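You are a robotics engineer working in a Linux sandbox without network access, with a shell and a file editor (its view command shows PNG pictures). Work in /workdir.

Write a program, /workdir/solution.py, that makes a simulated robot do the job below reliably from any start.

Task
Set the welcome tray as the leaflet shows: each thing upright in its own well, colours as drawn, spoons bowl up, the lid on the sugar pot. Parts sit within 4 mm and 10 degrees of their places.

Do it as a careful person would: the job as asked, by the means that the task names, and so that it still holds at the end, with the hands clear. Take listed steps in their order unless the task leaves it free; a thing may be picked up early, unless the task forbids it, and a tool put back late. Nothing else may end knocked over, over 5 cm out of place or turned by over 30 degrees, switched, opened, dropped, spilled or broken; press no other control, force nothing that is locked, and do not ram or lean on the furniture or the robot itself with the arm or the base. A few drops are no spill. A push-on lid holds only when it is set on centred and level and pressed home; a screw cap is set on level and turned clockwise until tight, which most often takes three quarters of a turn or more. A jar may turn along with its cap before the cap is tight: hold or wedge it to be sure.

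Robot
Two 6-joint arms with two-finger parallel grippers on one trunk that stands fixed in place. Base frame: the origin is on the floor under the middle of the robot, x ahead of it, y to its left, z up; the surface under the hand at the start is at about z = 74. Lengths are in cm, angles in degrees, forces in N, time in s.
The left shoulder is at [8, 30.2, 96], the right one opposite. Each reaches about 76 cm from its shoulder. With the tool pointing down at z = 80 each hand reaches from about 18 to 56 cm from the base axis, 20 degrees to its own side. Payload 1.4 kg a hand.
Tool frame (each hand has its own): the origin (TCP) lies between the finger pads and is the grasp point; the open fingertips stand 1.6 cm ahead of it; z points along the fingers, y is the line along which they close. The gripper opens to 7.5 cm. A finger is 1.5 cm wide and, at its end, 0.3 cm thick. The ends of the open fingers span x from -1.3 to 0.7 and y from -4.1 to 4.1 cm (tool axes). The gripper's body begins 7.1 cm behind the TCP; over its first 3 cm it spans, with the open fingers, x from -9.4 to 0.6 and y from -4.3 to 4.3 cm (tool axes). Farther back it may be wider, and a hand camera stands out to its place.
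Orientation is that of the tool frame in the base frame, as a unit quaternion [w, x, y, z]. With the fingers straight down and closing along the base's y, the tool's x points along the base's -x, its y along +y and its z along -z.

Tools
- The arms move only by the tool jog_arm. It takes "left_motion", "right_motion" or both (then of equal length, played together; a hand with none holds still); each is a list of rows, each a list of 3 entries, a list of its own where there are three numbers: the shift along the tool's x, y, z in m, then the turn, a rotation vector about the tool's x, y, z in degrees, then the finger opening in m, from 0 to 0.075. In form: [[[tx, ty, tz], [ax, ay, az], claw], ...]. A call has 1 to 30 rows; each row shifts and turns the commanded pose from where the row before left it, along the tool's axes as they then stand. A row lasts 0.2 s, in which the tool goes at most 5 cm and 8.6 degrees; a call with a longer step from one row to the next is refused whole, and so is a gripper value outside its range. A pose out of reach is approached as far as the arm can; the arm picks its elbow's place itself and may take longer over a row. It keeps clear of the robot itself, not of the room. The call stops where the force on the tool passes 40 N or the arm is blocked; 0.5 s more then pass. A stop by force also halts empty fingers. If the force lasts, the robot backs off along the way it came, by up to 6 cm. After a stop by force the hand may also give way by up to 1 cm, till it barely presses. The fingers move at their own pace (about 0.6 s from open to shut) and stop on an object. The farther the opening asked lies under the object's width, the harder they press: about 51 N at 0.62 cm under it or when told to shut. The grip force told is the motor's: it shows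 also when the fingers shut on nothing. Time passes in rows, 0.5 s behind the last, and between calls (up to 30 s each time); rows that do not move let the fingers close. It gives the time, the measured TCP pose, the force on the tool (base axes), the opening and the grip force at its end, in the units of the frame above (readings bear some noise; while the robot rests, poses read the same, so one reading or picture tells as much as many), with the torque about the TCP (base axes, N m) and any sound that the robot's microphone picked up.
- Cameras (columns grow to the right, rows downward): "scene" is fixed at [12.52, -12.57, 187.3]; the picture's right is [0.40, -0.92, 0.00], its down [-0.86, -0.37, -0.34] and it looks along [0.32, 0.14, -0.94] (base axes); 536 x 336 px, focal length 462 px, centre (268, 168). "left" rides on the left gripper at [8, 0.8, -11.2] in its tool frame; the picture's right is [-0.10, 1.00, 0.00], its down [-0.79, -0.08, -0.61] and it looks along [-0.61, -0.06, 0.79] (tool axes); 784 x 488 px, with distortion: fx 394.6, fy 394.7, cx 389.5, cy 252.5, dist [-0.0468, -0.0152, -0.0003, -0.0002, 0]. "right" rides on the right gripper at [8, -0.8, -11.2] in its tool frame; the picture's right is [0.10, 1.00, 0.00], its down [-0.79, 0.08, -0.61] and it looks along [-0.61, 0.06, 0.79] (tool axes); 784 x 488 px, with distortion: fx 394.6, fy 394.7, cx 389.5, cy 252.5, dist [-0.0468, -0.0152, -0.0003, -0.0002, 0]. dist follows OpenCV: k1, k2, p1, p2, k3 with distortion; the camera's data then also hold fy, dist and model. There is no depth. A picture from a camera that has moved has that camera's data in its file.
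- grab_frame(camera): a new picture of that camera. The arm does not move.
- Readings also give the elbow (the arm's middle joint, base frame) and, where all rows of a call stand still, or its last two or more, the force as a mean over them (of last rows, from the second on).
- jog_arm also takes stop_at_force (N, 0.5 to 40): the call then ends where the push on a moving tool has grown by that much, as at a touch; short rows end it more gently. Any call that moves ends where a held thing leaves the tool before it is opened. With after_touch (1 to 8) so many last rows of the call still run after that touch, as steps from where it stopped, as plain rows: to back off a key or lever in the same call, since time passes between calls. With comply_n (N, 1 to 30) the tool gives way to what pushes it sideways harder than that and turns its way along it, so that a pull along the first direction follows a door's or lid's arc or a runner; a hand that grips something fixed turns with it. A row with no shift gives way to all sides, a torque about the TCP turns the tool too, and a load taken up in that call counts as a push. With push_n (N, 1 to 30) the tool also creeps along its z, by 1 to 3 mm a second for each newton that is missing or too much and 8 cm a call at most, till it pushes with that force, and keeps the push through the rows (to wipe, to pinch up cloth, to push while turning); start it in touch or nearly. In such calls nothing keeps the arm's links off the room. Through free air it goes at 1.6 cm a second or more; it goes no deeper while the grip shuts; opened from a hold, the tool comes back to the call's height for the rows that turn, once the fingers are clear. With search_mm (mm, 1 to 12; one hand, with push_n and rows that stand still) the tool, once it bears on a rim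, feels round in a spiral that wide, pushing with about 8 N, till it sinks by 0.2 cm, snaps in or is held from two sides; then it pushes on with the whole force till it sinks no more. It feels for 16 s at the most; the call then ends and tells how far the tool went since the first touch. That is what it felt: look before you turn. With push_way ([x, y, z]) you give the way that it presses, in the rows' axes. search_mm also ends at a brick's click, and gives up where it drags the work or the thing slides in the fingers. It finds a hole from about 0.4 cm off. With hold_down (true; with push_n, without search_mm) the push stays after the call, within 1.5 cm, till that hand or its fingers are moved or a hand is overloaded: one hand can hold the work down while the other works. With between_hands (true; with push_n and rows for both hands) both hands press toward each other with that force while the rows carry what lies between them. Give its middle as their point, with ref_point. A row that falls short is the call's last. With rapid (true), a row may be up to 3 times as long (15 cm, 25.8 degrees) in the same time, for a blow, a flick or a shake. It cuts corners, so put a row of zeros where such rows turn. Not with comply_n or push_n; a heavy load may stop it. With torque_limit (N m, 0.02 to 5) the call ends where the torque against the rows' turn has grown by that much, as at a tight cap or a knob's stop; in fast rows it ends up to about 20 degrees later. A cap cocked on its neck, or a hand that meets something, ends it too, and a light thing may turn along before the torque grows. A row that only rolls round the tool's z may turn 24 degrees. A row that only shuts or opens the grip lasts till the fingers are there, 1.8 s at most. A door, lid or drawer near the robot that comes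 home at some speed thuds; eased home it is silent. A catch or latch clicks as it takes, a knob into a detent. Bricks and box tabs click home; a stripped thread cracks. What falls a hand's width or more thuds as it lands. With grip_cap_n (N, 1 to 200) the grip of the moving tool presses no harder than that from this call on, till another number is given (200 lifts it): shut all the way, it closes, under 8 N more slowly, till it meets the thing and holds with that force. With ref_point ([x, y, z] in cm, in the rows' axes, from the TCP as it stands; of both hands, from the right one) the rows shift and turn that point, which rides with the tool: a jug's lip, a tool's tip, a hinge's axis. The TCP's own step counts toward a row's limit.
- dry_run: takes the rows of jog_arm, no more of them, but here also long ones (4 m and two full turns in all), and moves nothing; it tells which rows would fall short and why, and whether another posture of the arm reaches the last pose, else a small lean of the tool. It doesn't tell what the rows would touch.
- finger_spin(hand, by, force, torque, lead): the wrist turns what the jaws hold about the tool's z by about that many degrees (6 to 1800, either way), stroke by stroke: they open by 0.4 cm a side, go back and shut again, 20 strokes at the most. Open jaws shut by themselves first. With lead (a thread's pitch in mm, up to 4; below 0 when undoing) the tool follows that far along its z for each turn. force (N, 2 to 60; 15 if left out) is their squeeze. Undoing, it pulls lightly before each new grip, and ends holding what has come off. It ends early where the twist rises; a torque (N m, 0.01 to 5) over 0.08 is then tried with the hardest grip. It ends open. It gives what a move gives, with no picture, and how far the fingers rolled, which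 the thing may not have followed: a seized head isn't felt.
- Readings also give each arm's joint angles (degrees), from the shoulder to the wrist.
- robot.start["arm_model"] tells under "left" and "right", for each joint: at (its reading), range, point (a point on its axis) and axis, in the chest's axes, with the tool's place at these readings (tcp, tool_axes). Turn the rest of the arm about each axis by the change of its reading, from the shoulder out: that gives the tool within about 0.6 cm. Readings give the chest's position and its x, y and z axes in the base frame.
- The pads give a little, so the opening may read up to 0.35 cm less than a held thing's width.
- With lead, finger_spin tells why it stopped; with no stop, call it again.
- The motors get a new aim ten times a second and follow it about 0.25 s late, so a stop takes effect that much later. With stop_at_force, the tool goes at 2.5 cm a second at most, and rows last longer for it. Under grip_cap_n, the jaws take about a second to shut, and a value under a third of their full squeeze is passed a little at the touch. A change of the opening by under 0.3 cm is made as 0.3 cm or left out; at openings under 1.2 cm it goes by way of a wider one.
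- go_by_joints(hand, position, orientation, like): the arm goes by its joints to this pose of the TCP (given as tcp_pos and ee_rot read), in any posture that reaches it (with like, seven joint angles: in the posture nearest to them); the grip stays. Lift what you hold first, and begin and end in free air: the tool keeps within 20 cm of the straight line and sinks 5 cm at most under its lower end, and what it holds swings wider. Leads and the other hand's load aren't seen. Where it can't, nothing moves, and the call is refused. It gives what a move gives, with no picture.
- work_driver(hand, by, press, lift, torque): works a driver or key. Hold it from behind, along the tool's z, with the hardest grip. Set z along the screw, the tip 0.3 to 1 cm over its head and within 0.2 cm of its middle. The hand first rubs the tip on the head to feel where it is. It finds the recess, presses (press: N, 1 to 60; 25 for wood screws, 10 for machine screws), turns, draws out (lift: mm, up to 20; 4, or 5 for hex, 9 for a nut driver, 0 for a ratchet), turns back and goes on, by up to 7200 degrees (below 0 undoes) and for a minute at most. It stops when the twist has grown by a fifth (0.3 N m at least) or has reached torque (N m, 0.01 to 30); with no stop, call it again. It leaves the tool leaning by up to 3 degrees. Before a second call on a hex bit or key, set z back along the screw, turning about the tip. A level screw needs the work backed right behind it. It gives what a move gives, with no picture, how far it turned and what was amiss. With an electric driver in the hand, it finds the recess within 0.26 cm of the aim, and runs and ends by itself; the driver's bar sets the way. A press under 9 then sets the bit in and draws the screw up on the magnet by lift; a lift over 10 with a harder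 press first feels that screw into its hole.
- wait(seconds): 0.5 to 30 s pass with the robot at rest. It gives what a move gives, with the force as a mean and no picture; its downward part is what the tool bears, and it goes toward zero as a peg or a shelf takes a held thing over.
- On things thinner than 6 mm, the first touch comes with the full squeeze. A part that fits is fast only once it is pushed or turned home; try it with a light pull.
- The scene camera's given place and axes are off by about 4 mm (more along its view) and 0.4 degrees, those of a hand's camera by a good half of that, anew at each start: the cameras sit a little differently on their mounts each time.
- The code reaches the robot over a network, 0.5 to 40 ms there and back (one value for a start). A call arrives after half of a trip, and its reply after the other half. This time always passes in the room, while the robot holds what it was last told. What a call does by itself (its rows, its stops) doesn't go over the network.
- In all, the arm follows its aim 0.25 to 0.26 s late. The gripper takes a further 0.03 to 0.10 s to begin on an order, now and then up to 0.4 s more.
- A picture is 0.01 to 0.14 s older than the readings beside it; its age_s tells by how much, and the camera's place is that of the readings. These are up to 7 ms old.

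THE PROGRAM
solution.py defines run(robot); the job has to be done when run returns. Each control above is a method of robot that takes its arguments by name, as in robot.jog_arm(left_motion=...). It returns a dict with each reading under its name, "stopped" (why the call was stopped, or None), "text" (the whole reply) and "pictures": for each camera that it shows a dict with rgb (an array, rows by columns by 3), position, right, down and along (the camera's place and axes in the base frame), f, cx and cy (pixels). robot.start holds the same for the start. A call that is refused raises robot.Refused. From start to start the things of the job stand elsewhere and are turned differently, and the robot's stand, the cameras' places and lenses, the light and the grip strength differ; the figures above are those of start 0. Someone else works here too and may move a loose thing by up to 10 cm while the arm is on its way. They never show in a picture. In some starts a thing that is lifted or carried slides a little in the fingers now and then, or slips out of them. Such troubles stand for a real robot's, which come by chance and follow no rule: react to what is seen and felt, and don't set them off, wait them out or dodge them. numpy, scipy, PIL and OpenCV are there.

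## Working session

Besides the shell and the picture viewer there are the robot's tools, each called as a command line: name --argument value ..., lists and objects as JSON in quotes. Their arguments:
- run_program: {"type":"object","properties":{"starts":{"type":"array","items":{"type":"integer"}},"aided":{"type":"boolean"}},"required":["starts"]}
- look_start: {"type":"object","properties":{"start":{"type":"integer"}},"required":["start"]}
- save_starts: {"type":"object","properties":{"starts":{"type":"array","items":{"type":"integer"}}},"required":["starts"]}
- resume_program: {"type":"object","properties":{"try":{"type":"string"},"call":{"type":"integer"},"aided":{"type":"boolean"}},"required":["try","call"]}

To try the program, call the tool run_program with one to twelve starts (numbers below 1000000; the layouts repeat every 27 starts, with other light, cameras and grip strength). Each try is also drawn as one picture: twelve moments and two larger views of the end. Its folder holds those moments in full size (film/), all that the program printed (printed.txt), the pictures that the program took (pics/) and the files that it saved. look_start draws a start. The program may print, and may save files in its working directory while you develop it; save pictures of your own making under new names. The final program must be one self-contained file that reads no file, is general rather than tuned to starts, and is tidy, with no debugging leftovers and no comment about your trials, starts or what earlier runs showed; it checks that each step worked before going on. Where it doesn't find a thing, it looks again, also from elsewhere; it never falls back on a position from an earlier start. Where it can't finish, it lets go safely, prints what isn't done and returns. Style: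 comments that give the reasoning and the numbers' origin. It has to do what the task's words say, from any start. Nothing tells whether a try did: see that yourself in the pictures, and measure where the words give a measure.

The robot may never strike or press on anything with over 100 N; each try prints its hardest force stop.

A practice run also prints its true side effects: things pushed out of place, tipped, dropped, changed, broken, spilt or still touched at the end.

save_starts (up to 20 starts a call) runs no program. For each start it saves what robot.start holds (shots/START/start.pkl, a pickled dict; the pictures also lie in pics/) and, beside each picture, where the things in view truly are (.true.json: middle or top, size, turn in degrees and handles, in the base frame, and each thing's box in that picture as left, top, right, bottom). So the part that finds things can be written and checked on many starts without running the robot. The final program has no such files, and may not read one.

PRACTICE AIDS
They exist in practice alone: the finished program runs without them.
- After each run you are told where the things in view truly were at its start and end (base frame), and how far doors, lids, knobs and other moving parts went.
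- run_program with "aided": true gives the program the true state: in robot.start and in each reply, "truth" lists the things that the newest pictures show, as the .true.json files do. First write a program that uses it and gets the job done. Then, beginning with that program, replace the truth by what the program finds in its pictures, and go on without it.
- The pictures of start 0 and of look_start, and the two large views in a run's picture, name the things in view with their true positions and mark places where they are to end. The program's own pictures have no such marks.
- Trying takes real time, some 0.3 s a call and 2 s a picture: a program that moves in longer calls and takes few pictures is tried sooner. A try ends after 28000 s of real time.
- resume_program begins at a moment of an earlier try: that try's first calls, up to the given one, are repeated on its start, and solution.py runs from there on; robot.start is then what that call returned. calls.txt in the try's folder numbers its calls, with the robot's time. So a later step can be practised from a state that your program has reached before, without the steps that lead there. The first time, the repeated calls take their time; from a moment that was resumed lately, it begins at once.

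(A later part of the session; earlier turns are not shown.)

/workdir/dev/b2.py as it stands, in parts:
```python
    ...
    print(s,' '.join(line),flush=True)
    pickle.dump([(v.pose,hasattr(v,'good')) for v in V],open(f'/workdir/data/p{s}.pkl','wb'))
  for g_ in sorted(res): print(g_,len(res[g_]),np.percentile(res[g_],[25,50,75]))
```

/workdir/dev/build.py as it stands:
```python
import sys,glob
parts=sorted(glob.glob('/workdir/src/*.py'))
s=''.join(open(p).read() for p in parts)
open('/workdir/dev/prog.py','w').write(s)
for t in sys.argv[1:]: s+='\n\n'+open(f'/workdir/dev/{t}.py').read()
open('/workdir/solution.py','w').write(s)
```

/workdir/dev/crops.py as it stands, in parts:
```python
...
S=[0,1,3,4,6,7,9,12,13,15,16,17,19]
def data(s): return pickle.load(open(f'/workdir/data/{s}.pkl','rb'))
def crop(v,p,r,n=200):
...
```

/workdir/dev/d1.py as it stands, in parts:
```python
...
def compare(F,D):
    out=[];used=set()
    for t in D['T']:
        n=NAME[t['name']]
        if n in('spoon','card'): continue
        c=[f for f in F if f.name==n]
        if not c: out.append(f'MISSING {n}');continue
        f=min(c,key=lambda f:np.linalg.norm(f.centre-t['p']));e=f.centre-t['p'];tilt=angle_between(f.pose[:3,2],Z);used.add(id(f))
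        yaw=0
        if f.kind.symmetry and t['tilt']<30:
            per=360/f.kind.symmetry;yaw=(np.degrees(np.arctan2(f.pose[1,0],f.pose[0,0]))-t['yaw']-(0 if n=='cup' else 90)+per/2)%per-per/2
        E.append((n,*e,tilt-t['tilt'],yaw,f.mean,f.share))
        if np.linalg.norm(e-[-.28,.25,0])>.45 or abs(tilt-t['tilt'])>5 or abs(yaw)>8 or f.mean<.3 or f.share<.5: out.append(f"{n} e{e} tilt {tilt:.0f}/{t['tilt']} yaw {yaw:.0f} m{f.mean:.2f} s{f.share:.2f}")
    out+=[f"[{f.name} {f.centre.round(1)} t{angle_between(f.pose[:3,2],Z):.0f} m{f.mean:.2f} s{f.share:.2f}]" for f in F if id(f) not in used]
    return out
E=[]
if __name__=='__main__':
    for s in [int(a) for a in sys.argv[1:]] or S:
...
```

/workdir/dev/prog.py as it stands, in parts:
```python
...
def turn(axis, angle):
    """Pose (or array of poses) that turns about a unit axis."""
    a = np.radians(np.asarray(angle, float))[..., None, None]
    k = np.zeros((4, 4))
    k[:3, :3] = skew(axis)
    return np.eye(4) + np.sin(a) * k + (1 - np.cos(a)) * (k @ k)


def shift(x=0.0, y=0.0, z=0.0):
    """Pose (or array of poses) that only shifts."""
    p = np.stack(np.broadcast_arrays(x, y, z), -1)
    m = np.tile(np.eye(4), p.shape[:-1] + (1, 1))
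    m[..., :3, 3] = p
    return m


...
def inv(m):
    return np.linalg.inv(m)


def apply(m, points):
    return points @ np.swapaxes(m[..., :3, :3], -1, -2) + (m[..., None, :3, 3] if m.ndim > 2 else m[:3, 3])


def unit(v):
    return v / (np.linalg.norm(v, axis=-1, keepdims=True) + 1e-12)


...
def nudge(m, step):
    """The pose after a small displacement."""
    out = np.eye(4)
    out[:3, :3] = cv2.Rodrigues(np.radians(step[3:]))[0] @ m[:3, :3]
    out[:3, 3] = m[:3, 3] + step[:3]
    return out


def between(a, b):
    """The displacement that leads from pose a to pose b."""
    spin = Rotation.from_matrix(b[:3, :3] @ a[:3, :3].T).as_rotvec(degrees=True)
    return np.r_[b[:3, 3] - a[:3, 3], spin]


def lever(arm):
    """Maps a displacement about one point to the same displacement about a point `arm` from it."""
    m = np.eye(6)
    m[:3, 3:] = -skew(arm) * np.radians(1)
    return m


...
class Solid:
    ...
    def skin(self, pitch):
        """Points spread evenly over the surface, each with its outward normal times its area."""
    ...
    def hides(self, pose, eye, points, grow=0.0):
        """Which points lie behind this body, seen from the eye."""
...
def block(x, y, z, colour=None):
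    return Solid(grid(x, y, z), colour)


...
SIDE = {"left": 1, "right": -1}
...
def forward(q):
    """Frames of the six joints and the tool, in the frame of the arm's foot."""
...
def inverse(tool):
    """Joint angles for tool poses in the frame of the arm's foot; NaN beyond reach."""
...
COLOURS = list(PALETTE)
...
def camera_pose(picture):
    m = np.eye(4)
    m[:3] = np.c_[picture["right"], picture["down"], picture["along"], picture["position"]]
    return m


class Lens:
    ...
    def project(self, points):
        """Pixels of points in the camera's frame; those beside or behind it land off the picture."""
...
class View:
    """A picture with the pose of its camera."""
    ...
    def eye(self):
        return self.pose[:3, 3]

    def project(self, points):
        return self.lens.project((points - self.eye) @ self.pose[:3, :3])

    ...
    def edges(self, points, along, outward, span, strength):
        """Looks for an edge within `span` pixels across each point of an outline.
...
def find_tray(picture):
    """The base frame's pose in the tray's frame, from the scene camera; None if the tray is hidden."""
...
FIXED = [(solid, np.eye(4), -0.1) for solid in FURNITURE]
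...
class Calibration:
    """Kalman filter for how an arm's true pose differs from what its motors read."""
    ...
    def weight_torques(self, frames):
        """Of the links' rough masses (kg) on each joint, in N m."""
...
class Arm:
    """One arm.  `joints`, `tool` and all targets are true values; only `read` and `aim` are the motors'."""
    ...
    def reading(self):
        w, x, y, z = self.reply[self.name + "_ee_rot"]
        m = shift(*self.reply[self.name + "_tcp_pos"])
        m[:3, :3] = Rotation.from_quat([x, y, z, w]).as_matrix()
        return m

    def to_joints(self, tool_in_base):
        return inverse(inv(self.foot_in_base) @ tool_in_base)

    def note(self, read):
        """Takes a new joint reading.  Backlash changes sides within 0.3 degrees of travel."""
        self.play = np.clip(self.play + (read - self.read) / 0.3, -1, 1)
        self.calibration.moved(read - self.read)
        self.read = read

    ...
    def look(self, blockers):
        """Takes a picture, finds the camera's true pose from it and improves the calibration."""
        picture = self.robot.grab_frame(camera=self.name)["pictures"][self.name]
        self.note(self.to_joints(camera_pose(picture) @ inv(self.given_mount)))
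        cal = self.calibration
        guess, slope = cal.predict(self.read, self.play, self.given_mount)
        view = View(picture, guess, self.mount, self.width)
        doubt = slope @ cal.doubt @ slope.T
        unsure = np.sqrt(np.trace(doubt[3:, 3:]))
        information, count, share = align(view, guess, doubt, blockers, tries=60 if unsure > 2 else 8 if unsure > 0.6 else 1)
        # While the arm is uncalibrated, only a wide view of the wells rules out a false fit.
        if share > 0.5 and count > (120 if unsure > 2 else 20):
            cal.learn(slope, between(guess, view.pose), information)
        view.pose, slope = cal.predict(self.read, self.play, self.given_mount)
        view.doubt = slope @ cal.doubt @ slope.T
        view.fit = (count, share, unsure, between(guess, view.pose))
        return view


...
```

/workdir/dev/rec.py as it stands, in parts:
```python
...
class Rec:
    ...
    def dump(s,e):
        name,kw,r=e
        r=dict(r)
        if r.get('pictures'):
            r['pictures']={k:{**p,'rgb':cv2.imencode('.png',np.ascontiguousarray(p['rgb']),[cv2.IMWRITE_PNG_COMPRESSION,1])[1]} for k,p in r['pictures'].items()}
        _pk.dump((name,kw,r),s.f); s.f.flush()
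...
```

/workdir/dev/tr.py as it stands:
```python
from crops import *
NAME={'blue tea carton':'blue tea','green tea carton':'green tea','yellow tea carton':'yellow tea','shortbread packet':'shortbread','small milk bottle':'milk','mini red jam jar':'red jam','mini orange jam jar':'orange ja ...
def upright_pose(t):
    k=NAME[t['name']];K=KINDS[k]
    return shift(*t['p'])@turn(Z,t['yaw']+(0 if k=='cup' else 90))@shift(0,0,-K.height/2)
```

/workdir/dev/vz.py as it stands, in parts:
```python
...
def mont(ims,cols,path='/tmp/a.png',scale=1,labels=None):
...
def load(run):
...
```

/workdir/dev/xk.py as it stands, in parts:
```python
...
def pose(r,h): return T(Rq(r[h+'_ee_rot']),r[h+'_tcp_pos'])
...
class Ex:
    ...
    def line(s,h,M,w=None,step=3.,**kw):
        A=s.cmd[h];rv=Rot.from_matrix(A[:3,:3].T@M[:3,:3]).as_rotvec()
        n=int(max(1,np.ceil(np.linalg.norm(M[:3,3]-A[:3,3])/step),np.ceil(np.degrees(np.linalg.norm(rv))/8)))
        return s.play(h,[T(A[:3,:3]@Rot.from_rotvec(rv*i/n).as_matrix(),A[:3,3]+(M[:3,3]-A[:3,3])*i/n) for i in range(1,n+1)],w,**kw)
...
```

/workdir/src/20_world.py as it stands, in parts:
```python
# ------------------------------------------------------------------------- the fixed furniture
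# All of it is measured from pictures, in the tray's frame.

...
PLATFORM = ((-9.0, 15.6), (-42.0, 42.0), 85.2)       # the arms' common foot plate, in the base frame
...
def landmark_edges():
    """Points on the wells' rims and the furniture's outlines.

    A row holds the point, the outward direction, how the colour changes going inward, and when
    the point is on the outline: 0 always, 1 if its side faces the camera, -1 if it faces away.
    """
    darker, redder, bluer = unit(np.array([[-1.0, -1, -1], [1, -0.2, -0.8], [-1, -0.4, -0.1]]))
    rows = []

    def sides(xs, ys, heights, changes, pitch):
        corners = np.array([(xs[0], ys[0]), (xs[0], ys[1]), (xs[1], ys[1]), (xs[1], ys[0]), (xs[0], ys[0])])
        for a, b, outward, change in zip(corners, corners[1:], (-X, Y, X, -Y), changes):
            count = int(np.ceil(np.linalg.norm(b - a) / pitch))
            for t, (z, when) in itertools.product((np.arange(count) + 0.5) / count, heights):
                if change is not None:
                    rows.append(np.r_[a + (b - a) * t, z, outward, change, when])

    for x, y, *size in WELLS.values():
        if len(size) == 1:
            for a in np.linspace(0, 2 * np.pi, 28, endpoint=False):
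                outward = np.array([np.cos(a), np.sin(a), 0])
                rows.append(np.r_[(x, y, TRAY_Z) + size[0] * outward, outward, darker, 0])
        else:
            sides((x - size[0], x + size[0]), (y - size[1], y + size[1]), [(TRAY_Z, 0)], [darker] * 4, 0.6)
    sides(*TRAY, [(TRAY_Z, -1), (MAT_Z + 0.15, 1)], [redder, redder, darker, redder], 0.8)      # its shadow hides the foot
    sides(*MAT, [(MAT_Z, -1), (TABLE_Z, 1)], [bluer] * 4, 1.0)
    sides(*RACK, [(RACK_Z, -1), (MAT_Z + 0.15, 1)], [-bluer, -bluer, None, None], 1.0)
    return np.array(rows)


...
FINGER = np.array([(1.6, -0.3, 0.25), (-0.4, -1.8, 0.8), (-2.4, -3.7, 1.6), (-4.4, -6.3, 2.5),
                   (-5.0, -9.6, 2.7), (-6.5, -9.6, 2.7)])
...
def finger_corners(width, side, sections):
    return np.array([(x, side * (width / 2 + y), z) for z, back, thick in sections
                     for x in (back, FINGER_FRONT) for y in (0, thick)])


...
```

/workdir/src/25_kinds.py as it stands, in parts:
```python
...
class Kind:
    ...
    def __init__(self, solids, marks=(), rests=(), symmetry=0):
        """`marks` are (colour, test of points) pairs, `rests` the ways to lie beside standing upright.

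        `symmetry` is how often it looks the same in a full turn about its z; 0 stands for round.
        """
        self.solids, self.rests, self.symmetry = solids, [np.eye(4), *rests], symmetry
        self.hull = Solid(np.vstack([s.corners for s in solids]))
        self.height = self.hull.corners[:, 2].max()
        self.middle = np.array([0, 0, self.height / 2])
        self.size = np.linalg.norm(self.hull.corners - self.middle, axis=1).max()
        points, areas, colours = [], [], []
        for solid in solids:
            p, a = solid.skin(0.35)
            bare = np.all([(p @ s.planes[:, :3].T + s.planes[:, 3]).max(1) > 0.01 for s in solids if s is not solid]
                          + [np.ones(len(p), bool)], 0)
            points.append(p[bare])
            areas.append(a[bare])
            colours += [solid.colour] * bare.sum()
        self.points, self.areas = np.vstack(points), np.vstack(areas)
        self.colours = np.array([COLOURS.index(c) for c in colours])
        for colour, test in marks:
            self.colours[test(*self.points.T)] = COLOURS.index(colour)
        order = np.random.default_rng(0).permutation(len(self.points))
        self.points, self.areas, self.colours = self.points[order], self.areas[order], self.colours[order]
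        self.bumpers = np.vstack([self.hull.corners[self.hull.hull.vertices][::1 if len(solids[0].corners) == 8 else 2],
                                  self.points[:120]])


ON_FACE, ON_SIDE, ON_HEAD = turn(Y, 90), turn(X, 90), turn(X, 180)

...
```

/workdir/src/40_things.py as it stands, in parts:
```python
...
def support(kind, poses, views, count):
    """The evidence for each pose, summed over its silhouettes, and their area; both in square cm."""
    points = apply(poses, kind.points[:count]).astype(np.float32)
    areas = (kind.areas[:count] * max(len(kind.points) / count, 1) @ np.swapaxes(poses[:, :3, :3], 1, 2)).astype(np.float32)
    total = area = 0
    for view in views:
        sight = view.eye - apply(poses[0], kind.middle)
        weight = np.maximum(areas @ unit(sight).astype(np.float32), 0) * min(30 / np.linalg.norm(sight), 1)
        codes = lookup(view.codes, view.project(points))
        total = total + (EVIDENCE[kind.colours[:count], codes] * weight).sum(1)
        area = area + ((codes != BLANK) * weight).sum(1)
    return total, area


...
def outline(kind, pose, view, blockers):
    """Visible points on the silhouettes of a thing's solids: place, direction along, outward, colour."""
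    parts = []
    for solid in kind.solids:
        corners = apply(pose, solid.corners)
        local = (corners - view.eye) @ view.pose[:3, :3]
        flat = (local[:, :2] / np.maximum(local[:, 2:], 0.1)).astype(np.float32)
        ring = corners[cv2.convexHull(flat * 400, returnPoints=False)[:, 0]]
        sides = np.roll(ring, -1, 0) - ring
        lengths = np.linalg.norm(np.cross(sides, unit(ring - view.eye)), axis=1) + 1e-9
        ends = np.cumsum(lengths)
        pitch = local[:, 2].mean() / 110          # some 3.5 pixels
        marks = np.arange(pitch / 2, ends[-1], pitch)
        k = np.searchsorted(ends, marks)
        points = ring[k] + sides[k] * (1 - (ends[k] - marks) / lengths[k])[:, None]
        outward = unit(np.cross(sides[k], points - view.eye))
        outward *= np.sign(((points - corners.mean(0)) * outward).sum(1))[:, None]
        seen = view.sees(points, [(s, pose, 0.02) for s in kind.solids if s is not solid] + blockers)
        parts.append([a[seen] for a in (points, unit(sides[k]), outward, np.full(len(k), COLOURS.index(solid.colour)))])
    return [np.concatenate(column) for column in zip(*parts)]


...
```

View /tmp/a.png

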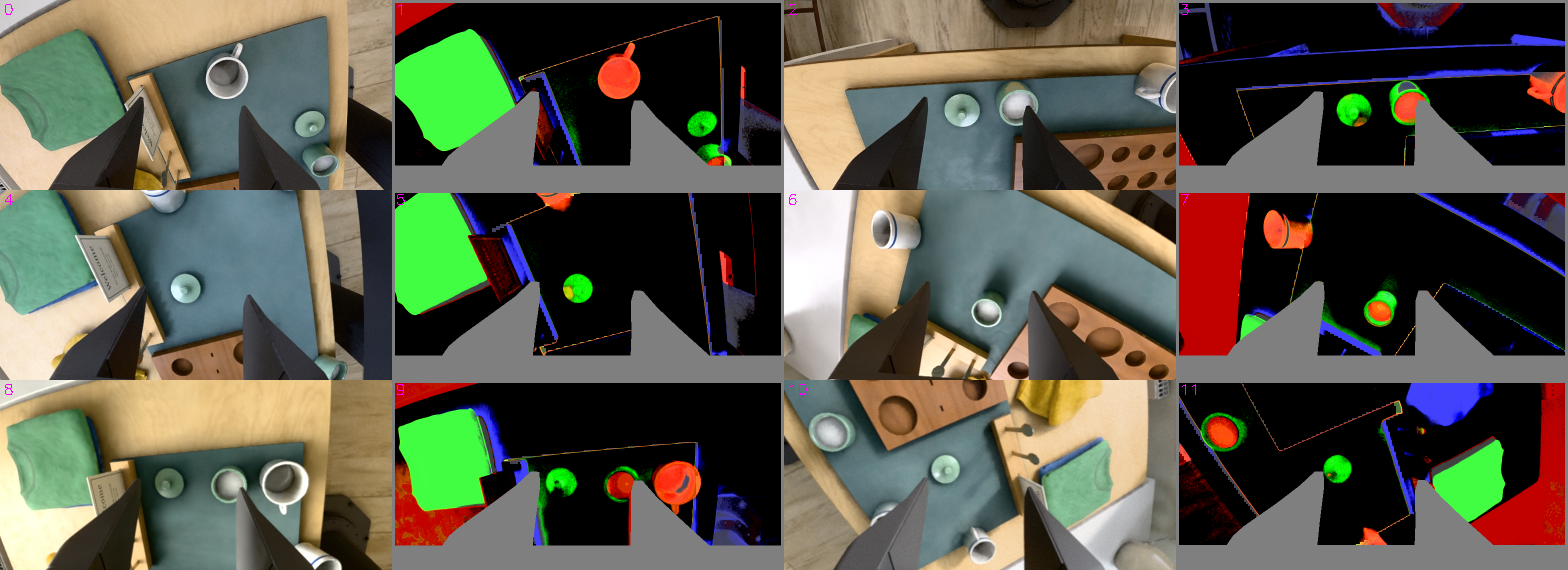

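```bash
cd /workdir; python - <<'EOF'
p='/workdir/src/25_kinds.py';s=open(p).read()
a=s.index('        points, areas, colours = [], [], []');b=s.index('ON_FACE, ON_SIDE')
s=s[:a]+'''        parts = []
        for solid in solids:
            points, areas = solid.skin(0.35)
            bare = np.ones((len(points), len(SIGHTS)), bool)      # from which sides no other solid hides a point
            for other, (k, sight) in itertools.product(solids, enumerate(SIGHTS)):
                if other is not solid:
                    bare[:, k] &= ~other.hides(np.eye(4), 100 * sight, points, 0.01)
            parts.append((points, areas, np.full(len(points), COLOURS.index(solid.colour)), bare))
        columns = [np.concatenate(column) for column in zip(*parts)]
        order = np.random.default_rng(0).permutation(np.nonzero(columns[3].any(1))[0])
        self.points, self.areas, self.colours, self.bare = (column[order] for column in columns)
        for colour, test in marks:
            self.colours[test(*self.points.T)] = COLOURS.index(colour)
        self.bumpers = np.vstack([self.hull.corners[self.hull.hull.vertices][::1 if len(solids[0].corners) == 8 else 2],
                                  self.points[:120]])


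SIGHTS = np.array([turn(Z, 137.5 * k)[:3, :3] @ (np.sqrt(1 - z * z), 0, z) for k, z in enumerate(np.linspace(-1, 1, 200))])
'''+s[b:]
open(p,'w').write(s)
p='/workdir/src/40_things.py';s=open(p).read()
s=s.replace('''    areas = (kind.areas[:count] * max(len(kind.points) / count, 1) @ np.swapaxes(poses[:, :3, :3], 1, 2)).astype(np.float32)
''','''    areas = kind.areas[:count] * max(len(kind.points) / count, 1)
''').replace('''        weight = np.maximum(areas @ unit(sight).astype(np.float32), 0) * min(30 / np.linalg.norm(sight), 1)
''','''        own = unit(sight) @ poses[:, :3, :3]
        weight = np.maximum(own @ areas.T, 0) * kind.bare[:count].T[(own @ SIGHTS.T).argmax(1)] * min(30 / np.linalg.norm(sight), 1)
''')
open(p,'w').write(s)
p='/workdir/dev/d1.py';s=open(p).read()
s=s.replace("e=f.centre-t['p'];","e=f.centre-t['p']+(1.05*f.pose[:3,0] if n=='cup' else 0);")
open(p,'w').write(s)
EOF
cd dev; python build.py; export OMP_NUM_THREADS=1; time python -c "import prog"; (python d1.py 0 1 3 4 6 7 9 > /tmp/o1 & python d1.py 12 13 15 16 17 19 >/tmp/o2; wait); cat /tmp/o1 /tmp/o2
```

```text
0 17 1+14s green tea e[-1.11  0.22 -0.  ] tilt 0/0 yaw -4 m0.61 s0.67 | yellow tea e[-0.99  0.28  0.  ] tilt 0/0 yaw -3 m0.69 s0.60 | shortbread e[-0.95  0.32  0.01] tilt 0/0 yaw 5 m0.71 s0.60 | shortbread e[-0.88  0.21  0.01] tilt 0/0 yaw 1 m0.72 s0.66 | red jam e[-0.88  0.27 -0.  ] tilt 0/0 yaw 0 m0.65 s0.62 | gold capsule e[-0.9   0.22  0.01] tilt 0/0 yaw 0 m0.87 s0.70 | teal capsule e[-1.    0.22  0.03] tilt 4/0 yaw 0 m0.77 s0.66 | gold capsule e[-0.54  0.21  0.05] tilt 6/0 yaw 0 m0.76 s0.58 | teal capsule e[-0.8   0.24  0.03] tilt 4/0 yaw 0 m0.80 s0.76 | cup e[-0.24  1.99 -0.01] tilt 0/0 yaw 149 m0.39 s0.44 | cup e[-0.08  0.27 -0.01] tilt 180/0 yaw -3 m0.55 s0.56 | [lid [-16.7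 -26.   76.6] t0 m0.53 s0.84] | [pot [-17.9 -18.3  77.2] t0 m0.26 s0.96]
1 17 1+13s gold capsule e[-0.27  0.26  0.1 ] tilt 82/88 yaw 0 m0.75 s0.71 | cup e[-0.04 -0.    0.  ] tilt 180/0 yaw -1 m0.52 s0.48 | cup e[-0.43 -0.04  0.  ] tilt 180/0 yaw 7 m0.52 s0.50 | [pot [-19.  -11.6  77.2] t0 m0.35 s0.93] | [lid [ 18.3 -49.   75.4] t140 m0.67 s0.22]
3 17 1+11s cup e[-0.07  0.88  0.02] tilt 0/0 yaw -36 m0.53 s0.67 | [lid [ -3.4 -42.5  76.6] t0 m0.64 s0.65] | [pot [  4.3 -38.7  77.2] t0 m0.32 s0.68]
4 17 1+11s purple jam e[0.04 0.07 0.  ] tilt 0/0 yaw 0 m0.49 s0.38 | gold capsule e[-0.64  0.11 -0.1 ] tilt 180/84 yaw 0 m0.40 s0.56 | cup e[-0.19 -0.52  0.59] tilt 180/22 yaw 18 m0.55 s0.34 | cup e[-0.35  0.62  1.41] tilt 35/0 yaw 1 m0.51 s0.45 | [pot [-21.7  -5.2  76.9] t25 m0.55 s0.84] | [lid [  0.2 -28.9  76.6] t0 m0.61 s0.84]
6 17 1+12s green tea e[ 13.3 -91.9  -2.1] tilt 90/0 yaw -12 m0.65 s0.16 | teal capsule e[-0.39  0.28  0.11] tilt 82/89 yaw 0 m0.60 s0.58 | cup e[-0.79  2.51  0.01] tilt 180/0 yaw 177 m0.51 s0.54 | cup e[-0.41  0.31  0.  ] tilt 180/0 yaw -3 m0.49 s0.64 | [lid [  1.2 -33.3  76.6] t0 m0.60 s0.77] | [pot [ -9.9 -24.2  77.2] t0 m0.32 s0.86]
7 17 1+13s blue tea e[-0.72  0.13  0.01] tilt 0/0 yaw 2 m0.73 s0.58 | shortbread e[-0.74  0.07 -0.  ] tilt 0/0 yaw -2 m0.64 s0.65 | shortbread e[-0.83  0.23 -0.02] tilt 90/90 yaw 0 m0.75 s0.86 | purple jam e[-0.38  0.33 -0.01] tilt 0/0 yaw 0 m0.58 s0.48 | gold capsule e[-0.78  0.24  0.01] tilt 0/0 yaw 0 m0.83 s0.62 | teal capsule e[-0.71  0.21  0.1 ] tilt 82/88 yaw 0 m0.55 s0.65 | gold capsule e[-0.72  0.16 -0.  ] tilt 82/84 yaw 0 m0.74 s0.58 | cup e[ 0.09 -0.64  0.04] tilt 0/0 yaw 67 m0.46 s0.58 | cup e[-0.74 -0.16  0.02] tilt 180/0 yaw 16 m0.58 s0.46 | [pot [-10.2 -38.6  77.2] t0 m0.45 s0.90] | [lid [-17.  -17.2  76.6] t0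 m0.33 s0.85]
9 17 1+14s green tea e[  8.93 -91.11  -2.1 ] tilt 90/0 yaw 51 m0.71 s0.18 | cup e[-0.72  0.29  0.95] tilt 90/0 yaw -140 m0.54 s0.32 | [lid [ -4.  -25.1  76.6] t0 m0.60 s0.83] | [pot [-16.9 -12.4  77.2] t0 m0.24 s0.89]
[-0.33  0.28 -0.    0.04  0.    0.73  0.68] [0.1  0.07 0.01 0.03 0.   0.11 0.12]
12 16 1+14s MISSING purple jam | gold capsule e[-0.67  0.33  0.  ] tilt 180/0 yaw 0 m0.81 s0.51 | teal capsule e[-0.3   0.29  0.09] tilt 82/88 yaw 0 m0.62 s0.65 | cup e[ 14.02 -49.61  -0.86] tilt 22/21 yaw -57 m0.59 s0.79 | [cup [ -4.1 -60.4  77.1] t90 m0.50 s0.07]
13 17 1+11s yellow tea e[  8.87 -49.39  -3.3 ] tilt 90/0 yaw 88 m0.89 s0.52 | gold capsule e[0.02 0.04 0.1 ] tilt 82/89 yaw 0 m0.58 s0.52 | cup e[-0.37  0.12  0.02] tilt 180/0 yaw -2 m0.55 s0.61 | cup e[-0.15  2.3   0.02] tilt 0/0 yaw -175 m0.45 s0.51 | [pot [-15.7 -39.5  77.2] t0 m0.30 s0.70] | [lid [ -0.8 -37.2  76.6] t0 m0.28 s0.92]
15 17 1+12s green tea e[-0.37  0.77  0.  ] tilt 90/90 yaw 0 m0.69 s0.50 | yellow tea e[-0.46  0.48 -0.01] tilt 0/0 yaw 9 m0.41 s0.48 | milk e[-24.61 -30.01  -2.5 ] tilt 90/0 yaw 0 m0.28 s0.24 | gold capsule e[-0.38  0.36 -0.11] tilt 4/0 yaw 0 m0.60 s0.48 | gold capsule e[-9.28 10.46 -0.11] tilt 4/0 yaw 0 m0.60 s0.48 | cup e[  6.38 -34.41   0.17] tilt 90/22 yaw -42 m0.49 s0.27 | cup e[-0.52 -1.21 -0.43] tilt 90/0 yaw 65 m0.49 s0.27 | [cup [-16.1 -59.1  77.1] t90 m0.47 s0.19] | [lid [ -0.5 -43.9  76.1] t32 m0.72 s0.69] | [pot [ -6.5 -23.6  77.2] t0 m0.39 s0.82] | [gold capsule [  6.4 -34.9  78.4] t82 m0.53 s0.58]
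16 17 1+12s purple jam e[-0.44  0.22 -0.02] tilt 90/90 yaw 0 m0.16 s0.73 | cup e[-0.33  0.29  0.02] tilt 180/0 yaw 1 m0.62 s0.49 | [pot [  0.5 -34.4  77.2] t0 m0.52 s0.93] | [lid [-21.5 -14.   76.5] t45 m0.60 s0.58]
17 16 1+12s green tea e[ 14.84 -91.67  -3.45] tilt 86/0 yaw -37 m0.57 s0.27 | MISSING red jam | teal capsule e[-0.29  0.32  0.11] tilt 82/89 yaw 0 m0.58 s0.56 | cup e[-2.16  0.09  0.2 ] tilt 180/22 yaw 93 m0.48 s0.30 | cup e[-0.47  0.39  0.03] tilt 180/0 yaw 1 m0.51 s0.50 | [lid [  1.  -37.9  76.6] t0 m0.47 s0.83] | [pot [ -9.4 -37.5  77.2] t0 m0.24 s0.84]
19 16 1+14s shortbread e[-29.27  -6.33   0.01] tilt 0/0 yaw -2 m0.82 s0.84 | cup e[-0.47  0.32  0.01] tilt 180/0 yaw 2 m0.69 s0.61 | cup e[-0.58  0.45  0.37] tilt 15/22 yaw -0 m0.64 s0.50 | [lid [-18.7 -24.2  76.6] t0 m0.67 s0.75]
[-0.33  0.31 -0.    0.05  0.    0.67  0.71] [0.07 0.06 0.02 0.04 0.   0.16 0.12]
real	0m2.068s
user	0m1.886s
sys	0m0.106s
```

```bash
cd /workdir/dev; export OMP_NUM_THREADS=1; python b2.py > /dev/null; cat > rp.py <<'EOF'
# replay calibration offline
from d1 import *
import glob,os
class Fake:
    def __init__(s,st): s.start=st
    def grab_frame(s,camera): return s.next
def replay(s):
    run=os.path.basename(sorted(glob.glob(f'/workdir/runs/01[01]_start{s}'))[-1]);log=vz.load(run);rb=Fake(log[0][2])
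    base=find_tray(rb.start['pictures']['scene']);arms={n:Arm(rb,n,base) for n in SIDE};V=[]
    bl=FIXED+[(block(*PLATFORM[:2],(80,PLATFORM[2])),base,.5)]
    for name,kw,r in log:
        if name=='jog_arm':
            a=arms['left' if 'left_motion' in kw else 'right'];a.reply=r;a.note(a.to_joints(a.reading()))
        if name=='grab_frame':
            rb.next=r;v=arms[kw['camera']].look(bl);v.name=kw['camera'];V.append(v)
    return V,arms
if __name__=='__main__':
    A=[]
    for s in S:
        V,arms=replay(s);P=pickle.load(open(f'/workdir/data/p{s}.pkl','rb'));line=[]
        for k,(v,(p,good)) in enumerate(zip(V,P)):
            if good:
                e=(lever(v.pose[:3,2]*22)[:3]@between(v.pose,p)*10);A.append(e)
                if abs(e).max()>2.5: line.append(f'{k}:{e.round().astype(int)}')
        print(s,' '.join(line),[a.calibration.state[24:27] for a in arms.values()],flush=True)
        if len(sys.argv)>1:
            D=data(s)
            for v,w in zip(D['V'],V): v.pose=w.pose
            pickle.dump(D,open(f'/workdir/data/{s}.pkl','wb'))
    print(np.mean(A,0),np.std(A,0))
EOF
cd ..; python - <<'EOF'
p='/workdir/src/20_world.py';s=open(p).read()
s=s.replace('''    darker, redder, bluer = unit(np.array([[-1.0, -1, -1], [1, -0.2, -0.8], [-1, -0.4, -0.1]]))
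''','''    # A change of hue alone is not mistaken for the edge of a shadow.
    darker, redder = unit(np.array([[-1.0, -1, -1], [1, -0.2, -0.8]]))
''').replace("[bluer] * 4","[-redder] * 4").replace("[-bluer, -bluer, None, None]","[redder, redder, None, None]")
open(p,'w').write(s)
EOF
cd dev; (python rp.py > /tmp/o1 & sleep 4; python build.py; python rp.py > /tmp/o2; wait); cat /tmp/o1 /tmp/o2
```

```text
0 13:[5 0 2] 15:[4 0 1] [array([ 0.1 , -0.11, -0.25]), array([ 0.15,  0.16, -0.38])]
1  [array([ 0.2 , -0.2 , -0.21]), array([-0.14,  0.27,  0.11])]
3 13:[3 0 2] [array([ 0.03,  0.12, -0.29]), array([-0.3 ,  0.05,  0.24])]
4 14:[1 0 4] [array([-0.12,  0.26, -0.31]), array([-0.11, -0.09,  0.01])]
6  [array([ 0.05,  0.05, -0.15]), array([-0.14, -0.08,  0.03])]
7 19:[ 3 -2  1] [array([-0.46, -0.04,  0.22]), array([-0.06, -0.07, -0.36])]
9  [array([-0.09, -0.29,  0.15]), array([ 0.11,  0.06, -0.15])]
12 14:[0 1 3] [array([-0.18, -0.14, -0.14]), array([-0.36, -0.1 , -0.12])]
13  [array([-0.34,  0.01,  0.17]), array([-0.2 ,  0.24, -0.25])]
15 15:[ 1 -5  1] [array([-0.05,  0.06, -0.06]), array([-0.03, -0.01, -0.29])]
16  [array([ 0.41, -0.18, -0.19]), array([0.09, 0.21, 0.1 ])]
17  [array([0.1 , 0.06, 0.11]), array([ 0.22,  0.41, -0.21])]
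19  [array([ 0.05,  0.12, -0.13]), array([ 0.12,  0.09, -0.32])]
[ 0.47 -0.17  0.49] [1.05 0.81 0.84]
0 13:[ 6 -2  0] 15:[ 5 -1  0] [array([ 0.01, -0.06, -0.24]), array([ 0.18,  0.16, -0.41])]
1  [array([ 0.21, -0.17, -0.05]), array([-0.09,  0.25,  0.1 ])]
3 13:[ 4 -1  1] 14:[ 5 -2  2] [array([-0.  ,  0.12, -0.08]), array([-0.28,  0.04,  0.21])]
4 14:[ 5 -2  2] [array([-0.16,  0.27, -0.09]), array([-0.08, -0.05, -0.03])]
6  [array([ 0.08,  0.04, -0.14]), array([-0.1 , -0.04,  0.01])]
7 14:[ 3  1 -1] 19:[3 2 0] [array([-0.36, -0.04,  0.06]), array([ 0.05, -0.15, -0.48])]
9  [array([-0.03, -0.27,  0.1 ]), array([ 0.1 ,  0.04, -0.15])]
12 13:[ 3 -2 -1] [array([-0.17, -0.1 , -0.02]), array([-0.35, -0.08, -0.05])]
13  [array([-0.32,  0.05,  0.15]), array([-0.19,  0.26, -0.08])]
15 15:[ 2 -5 -1] [array([ 0.04,  0.04, -0.06]), array([ 0.12,  0.07, -0.27])]
16  [array([ 0.44, -0.15, -0.23]), array([0.08, 0.2 , 0.09])]
17  [array([0.07, 0.04, 0.14]), array([ 0.21,  0.39, -0.18])]
19  [array([ 0.09,  0.14, -0.13]), array([ 0.14,  0.1 , -0.06])]
[ 0.66 -0.3   0.1 ] [1.31 0.91 0.66]
```

```bash
cd /workdir/dev; export OMP_NUM_THREADS=1; cat > f1.py <<'EOF'
from d1 import *
ims=[]
for s,h in((0,0),(4,11),(9,0)):
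    V=data(s)['V'][h:h+11];v=V[0]
    m=np.mean([w.rgb for w in V],0);m=(255*(m/255)**.6).astype(np.uint8)
    big=cv2.resize(m,None,fx=4,fy=4,interpolation=cv2.INTER_CUBIC)
    for side in(1,-1):
        for u in v.lens.project(apply(inv(v.mount),finger_corners(7.51,side,FINGER[:3]))): cv2.circle(big,tuple(int(x*4+1.5) for x in u),2,(255,0,0),-1)
    ims.append(np.hstack([big[180*4:330*4,170*4:310*4],big[180*4:330*4,460*4:600*4]]))
vz.mont(ims[:2],1,scale=.8)
EOF
python f1.py
```

```text
(no output)
```

View /tmp/a.png

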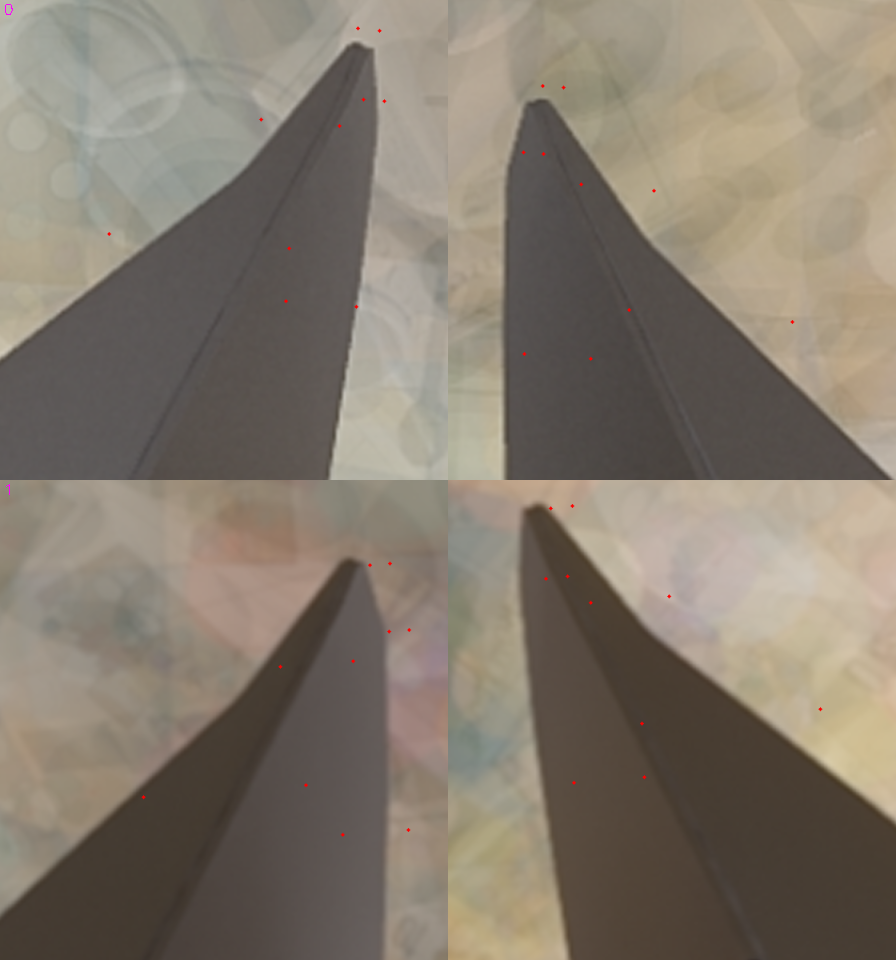

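```bash
cd /workdir/dev; export OMP_NUM_THREADS=1; cat > f2.py <<'EOF'
from d1 import *
from scipy.optimize import least_squares
C=[]
for s in S:
    D=data(s)
    for h in(0,11):
        V=D['V'][h:h+11];v=V[0];w=View({**D['start']['pictures'][v.name],'rgb':np.mean([w.rgb for w in V],0).astype(np.float32)},v.mount);w.m0=v.mount;w.w=D['start'][v.name+'_width'];w.tag=(s,v.name);C.append(w)
def poly(t):  # x, thick, z
    return np.array([(t[0],0,-3.2),(t[1],0,t[2]),(t[3],0,t[4]),(t[5],0,1.6),(t[5],t[6],1.6),(t[7],t[8],t[9]),(t[7],t[10],-3.6)])
t=np.array([-4.5,-1.8,-.4,-.4,1.6,.6,.25,.65,.65,-.9,2.0]);t0=t.copy()
N=[14,8,3,2,10,16]
def pts(t,w):
    P=poly(t);p=[];a=[]
    for side in(1,-1):
        Q=np.c_[P[:,0],side*(w/2+P[:,1]),P[:,2]]
        for k,n in enumerate(N):
            f=(np.arange(n)[:,None]+.5)/n;p.append(Q[k]*(1-f)+Q[k+1]*f);a+=[side*unit(Q[k+1]-Q[k])]*n
    return np.vstack(p),np.array(a)
M=np.zeros((len(C),6))
for span in(14,12,10,8,6,4,3,2.5,2.5,2.5):
    obs=[]
    for w,m in zip(C,M):
        w.pose=nudge(w.m0,m);p,a=pts(t,w.w);o=unit(np.cross(a,p-w.eye));o*=np.sign(o[N[0]+N[1]+N[2]]@Z)
        obs.append(w.edges(p,a,o,span,lambda c,*_:-c.sum(-1)/1.73))
    def res(x):
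        r=[(x[:11]-t0)/.5]
        for w,m,(f,ac,wt) in zip(C,x[11:].reshape(-1,6),obs):
            w.pose=nudge(w.m0,m);r+=[((w.project(pts(x[:11],w.w)[0])-f)*ac).sum(1)*np.sqrt(wt)/max(span/4,.4),m/.25]
        return np.concatenate(r)
    o=least_squares(res,np.r_[t,M.ravel()],loss='soft_l1',max_nfev=4);t=o.x[:11];M=o.x[11:].reshape(-1,6)
print(poly(t),M.mean(0),M.std(0),np.median(abs(o.fun))*span/4,sep='\n')
for w,m in list(zip(C,M))[:8]: print(w.tag,m)
ims=[]
for w in C[:2]:
    big=cv2.resize((255*(w.rgb/255)**.6).astype(np.uint8),None,fx=4,fy=4,interpolation=cv2.INTER_CUBIC)
    for u in w.project(pts(t,w.w)[0]): cv2.circle(big,tuple(int(x*4+1.5) for x in u),2,(255,0,0),-1)
    ims.append(np.hstack([big[180*4:330*4,170*4:310*4],big[180*4:330*4,460*4:600*4]]))
vz.mont(ims,2,scale=.6)
EOF
time python f2.py
```

```text
[[-3.88  0.   -3.2 ]
 [-1.73  0.    0.21]
 [-0.47  0.    1.61]
 [ 0.59  0.    1.6 ]
 [ 0.59  0.27  1.6 ]
 [ 0.97  0.52 -1.59]
 [ 0.97  1.36 -3.6 ]]
[-0.02  0.02  0.18 -0.02  0.03 -0.04]
[0.21 0.17 0.22 0.34 0.1  0.11]
0.10638932629093933
(0, 'right') [ 0.17  0.15 -0.15  0.14  0.13 -0.02]
(0, 'left') [ 0.16 -0.3   0.02 -0.09  0.04 -0.02]
(1, 'right') [-0.12  0.24  0.38  0.13  0.01 -0.04]
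(1, 'left') [ 0.1  -0.23  0.25 -0.17  0.17  0.04]
(3, 'right') [-0.29  0.03  0.53  0.31 -0.04  0.  ]
(3, 'left') [-0.02 -0.08  0.07 -0.54  0.09 -0.15]
(4, 'right') [-0.06 -0.01  0.11  0.48 -0.04 -0.09]
(4, 'left') [-0.12  0.19 -0.07 -0.38  0.11 -0.3 ]
real	0m45.465s
user	0m44.859s
sys	0m0.299s
```

View /tmp/a.png

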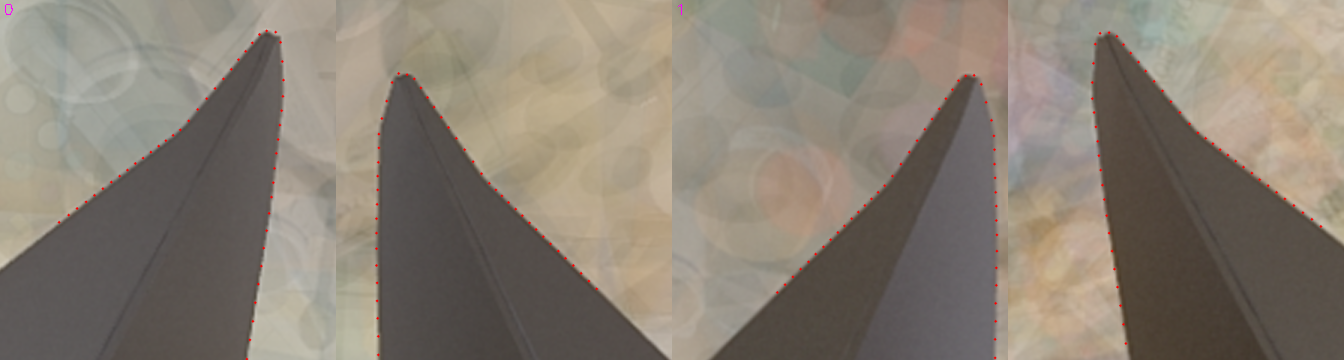

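```bash
cd /workdir/dev; export OMP_NUM_THREADS=1; sed -i 's/r=\[(x\[:11\]-t0)\/.5\]/r=[(x[:11]-t0)\/.5,np.repeat(x[11:].reshape(-1,6)[:,:3].mean(0)\/.02,50)]/; s/,m\/.25\]/,m[:3]\/.25,np.repeat(m[3:]\/.01,10)]/; s/(t\[5\],0,1.6),(t\[5\],t\[6\],1.6)/(.6,0,t[5]),(.6,t[6],t[5])/; s/-.4,1.6,.6,.25/-.4,1.6,1.6,.25/' f2.py; python f2.py > /tmp/o1 & cat > l1.py <<'EOF'
from d1 import *
import glob,os
R=[]
for run in sorted(glob.glob('/workdir/runs/01[01]_*')):
    f=open(run+'/log.pkl','rb');log=[]
    while True:
        try: log.append(pickle.load(f))
        except EOFError: break
    st=log[0][2];cmd={};cal=Calibration(np.eye(4))
    def rd(r,n):
        a=Arm.__new__(Arm);a.name=n;a.reply=r;return a.reading()
    J=lambda n,T: inverse(inv(shift(6,30*SIDE[n],96))@T)
    for n in SIDE: cmd[n]=rd(st,n)
    for name,kw,r in log:
        if name=='jog_arm':
            n='left' if 'left_motion' in kw else 'right';Q=[J(n,cmd[n])]
            for t,a,_ in kw[n+'_motion']:
                cmd[n]=cmd[n]@nudge(np.eye(4),np.r_[np.array(t)*100,a]);Q.append(J(n,cmd[n]))
            d=np.zeros(6)
            for a,b in zip(Q,Q[1:]): d=np.clip(d+(b-a)/.5,-1,1)
            last=(n,Q[-1],d,J(n,rd(r,n)),Q[-1]-Q[-2])
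        if name=='grab_frame':
            n,q,d,r0,v=last;p=r['pictures'][n];m=inv(rd(st,n))@camera_pose(st['pictures'][n])
            R.append((int(run.split('start')[1])*2+(n=='left'),*(r0-q),*(J(n,camera_pose(p)@inv(m))-q),*d,*cal.weight_torques(forward(q)),*v))
R=np.array(R)
for j in range(6):
    for k,lab in((1,'at reply'),(7,'at picture')):
        y=R[:,k+j];A=np.c_[R[:,13+j],R[:,19+j],np.ones(len(R)),R[:,13+j]*abs(R[:,19+j]),R[:,25+j]];c=np.linalg.lstsq(A,y,rcond=None)[0];e=y-A@c
        w=np.concatenate([e[R[:,0]==g]-e[R[:,0]==g].mean() for g in np.unique(R[:,0])])
        print(j,lab,'dir,torque,const,dir*|tq|,speed',c.round(3),'res',e.std().round(3),'within',w.std().round(3),'tq',R[:,19+j].mean().round(1),R[:,19+j].std().round(1))
EOF
python l1.py; wait; cat /tmp/o1
```

```text
0 at reply dir,torque,const,dir*|tq|,speed [-0.1  0.  -0.   0.  -0. ] res 0.214 within 0.185 tq 0.0 0.0
0 at picture dir,torque,const,dir*|tq|,speed [-0.09  0.   -0.    0.   -0.  ] res 0.22 within 0.192 tq 0.0 0.0
1 at reply dir,torque,const,dir*|tq|,speed [-0.02 -0.    0.06 -0.04 -0.01] res 0.301 within 0.285 tq 7.2 2.3
1 at picture dir,torque,const,dir*|tq|,speed [ 0.02 -0.    0.08 -0.04 -0.01] res 0.328 within 0.304 tq 7.2 2.3
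2 at reply dir,torque,const,dir*|tq|,speed [-0.84 -0.17  0.88  0.14 -0.03] res 0.52 within 0.488 tq 5.1 0.3
2 at picture dir,torque,const,dir*|tq|,speed [-0.95 -0.3   1.55  0.16 -0.04] res 0.557 within 0.509 tq 5.1 0.3
3 at reply dir,torque,const,dir*|tq|,speed [-0.25  0.04 -0.04  0.02 -0.01] res 0.344 within 0.317 tq 0.2 0.3
3 at picture dir,torque,const,dir*|tq|,speed [-0.25  0.06 -0.05  0.02 -0.02] res 0.371 within 0.33 tq 0.2 0.3
4 at reply dir,torque,const,dir*|tq|,speed [-0.23  0.13 -0.01 -0.01 -0.  ] res 0.17 within 0.16 tq 0.0 0.2
4 at picture dir,torque,const,dir*|tq|,speed [-0.22  0.06  0.   -0.01 -0.01] res 0.175 within 0.16 tq 0.0 0.2
5 at reply dir,torque,const,dir*|tq|,speed [-0.13  0.    0.03 -0.   -0.01] res 0.259 within 0.23 tq -0.0 0.0
5 at picture dir,torque,const,dir*|tq|,speed [-0.13  0.    0.02 -0.   -0.01] res 0.272 within 0.239 tq -0.0 0.0
[[-3.76  0.   -3.2 ]
 [-1.72  0.    0.02]
 [-0.46  0.    1.4 ]
 [ 0.6   0.    1.42]
 [ 0.6   0.28  1.42]
 [ 0.75  0.66 -1.45]
 [ 0.75  1.56 -3.6 ]]
[-0.    0.03  0.   -0.   -0.   -0.  ]
[0.22 0.17 0.21 0.   0.   0.  ]
0.1245609169270351
(0, 'right') [ 0.2   0.12 -0.31 -0.    0.   -0.  ]
(0, 'left') [ 0.18 -0.27 -0.15 -0.   -0.   -0.  ]
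(1, 'right') [-0.1   0.22  0.2  -0.   -0.   -0.  ]
(1, 'left') [ 0.15 -0.2   0.09 -0.    0.   -0.  ]
(3, 'right') [-0.28 -0.03  0.34  0.   -0.   -0.  ]
(3, 'left') [-0.    0.05 -0.09 -0.    0.    0.  ]
(4, 'right') [-0.06 -0.08 -0.08  0.   -0.   -0.  ]
(4, 'left') [-0.11  0.33 -0.24 -0.    0.   -0.  ]
```

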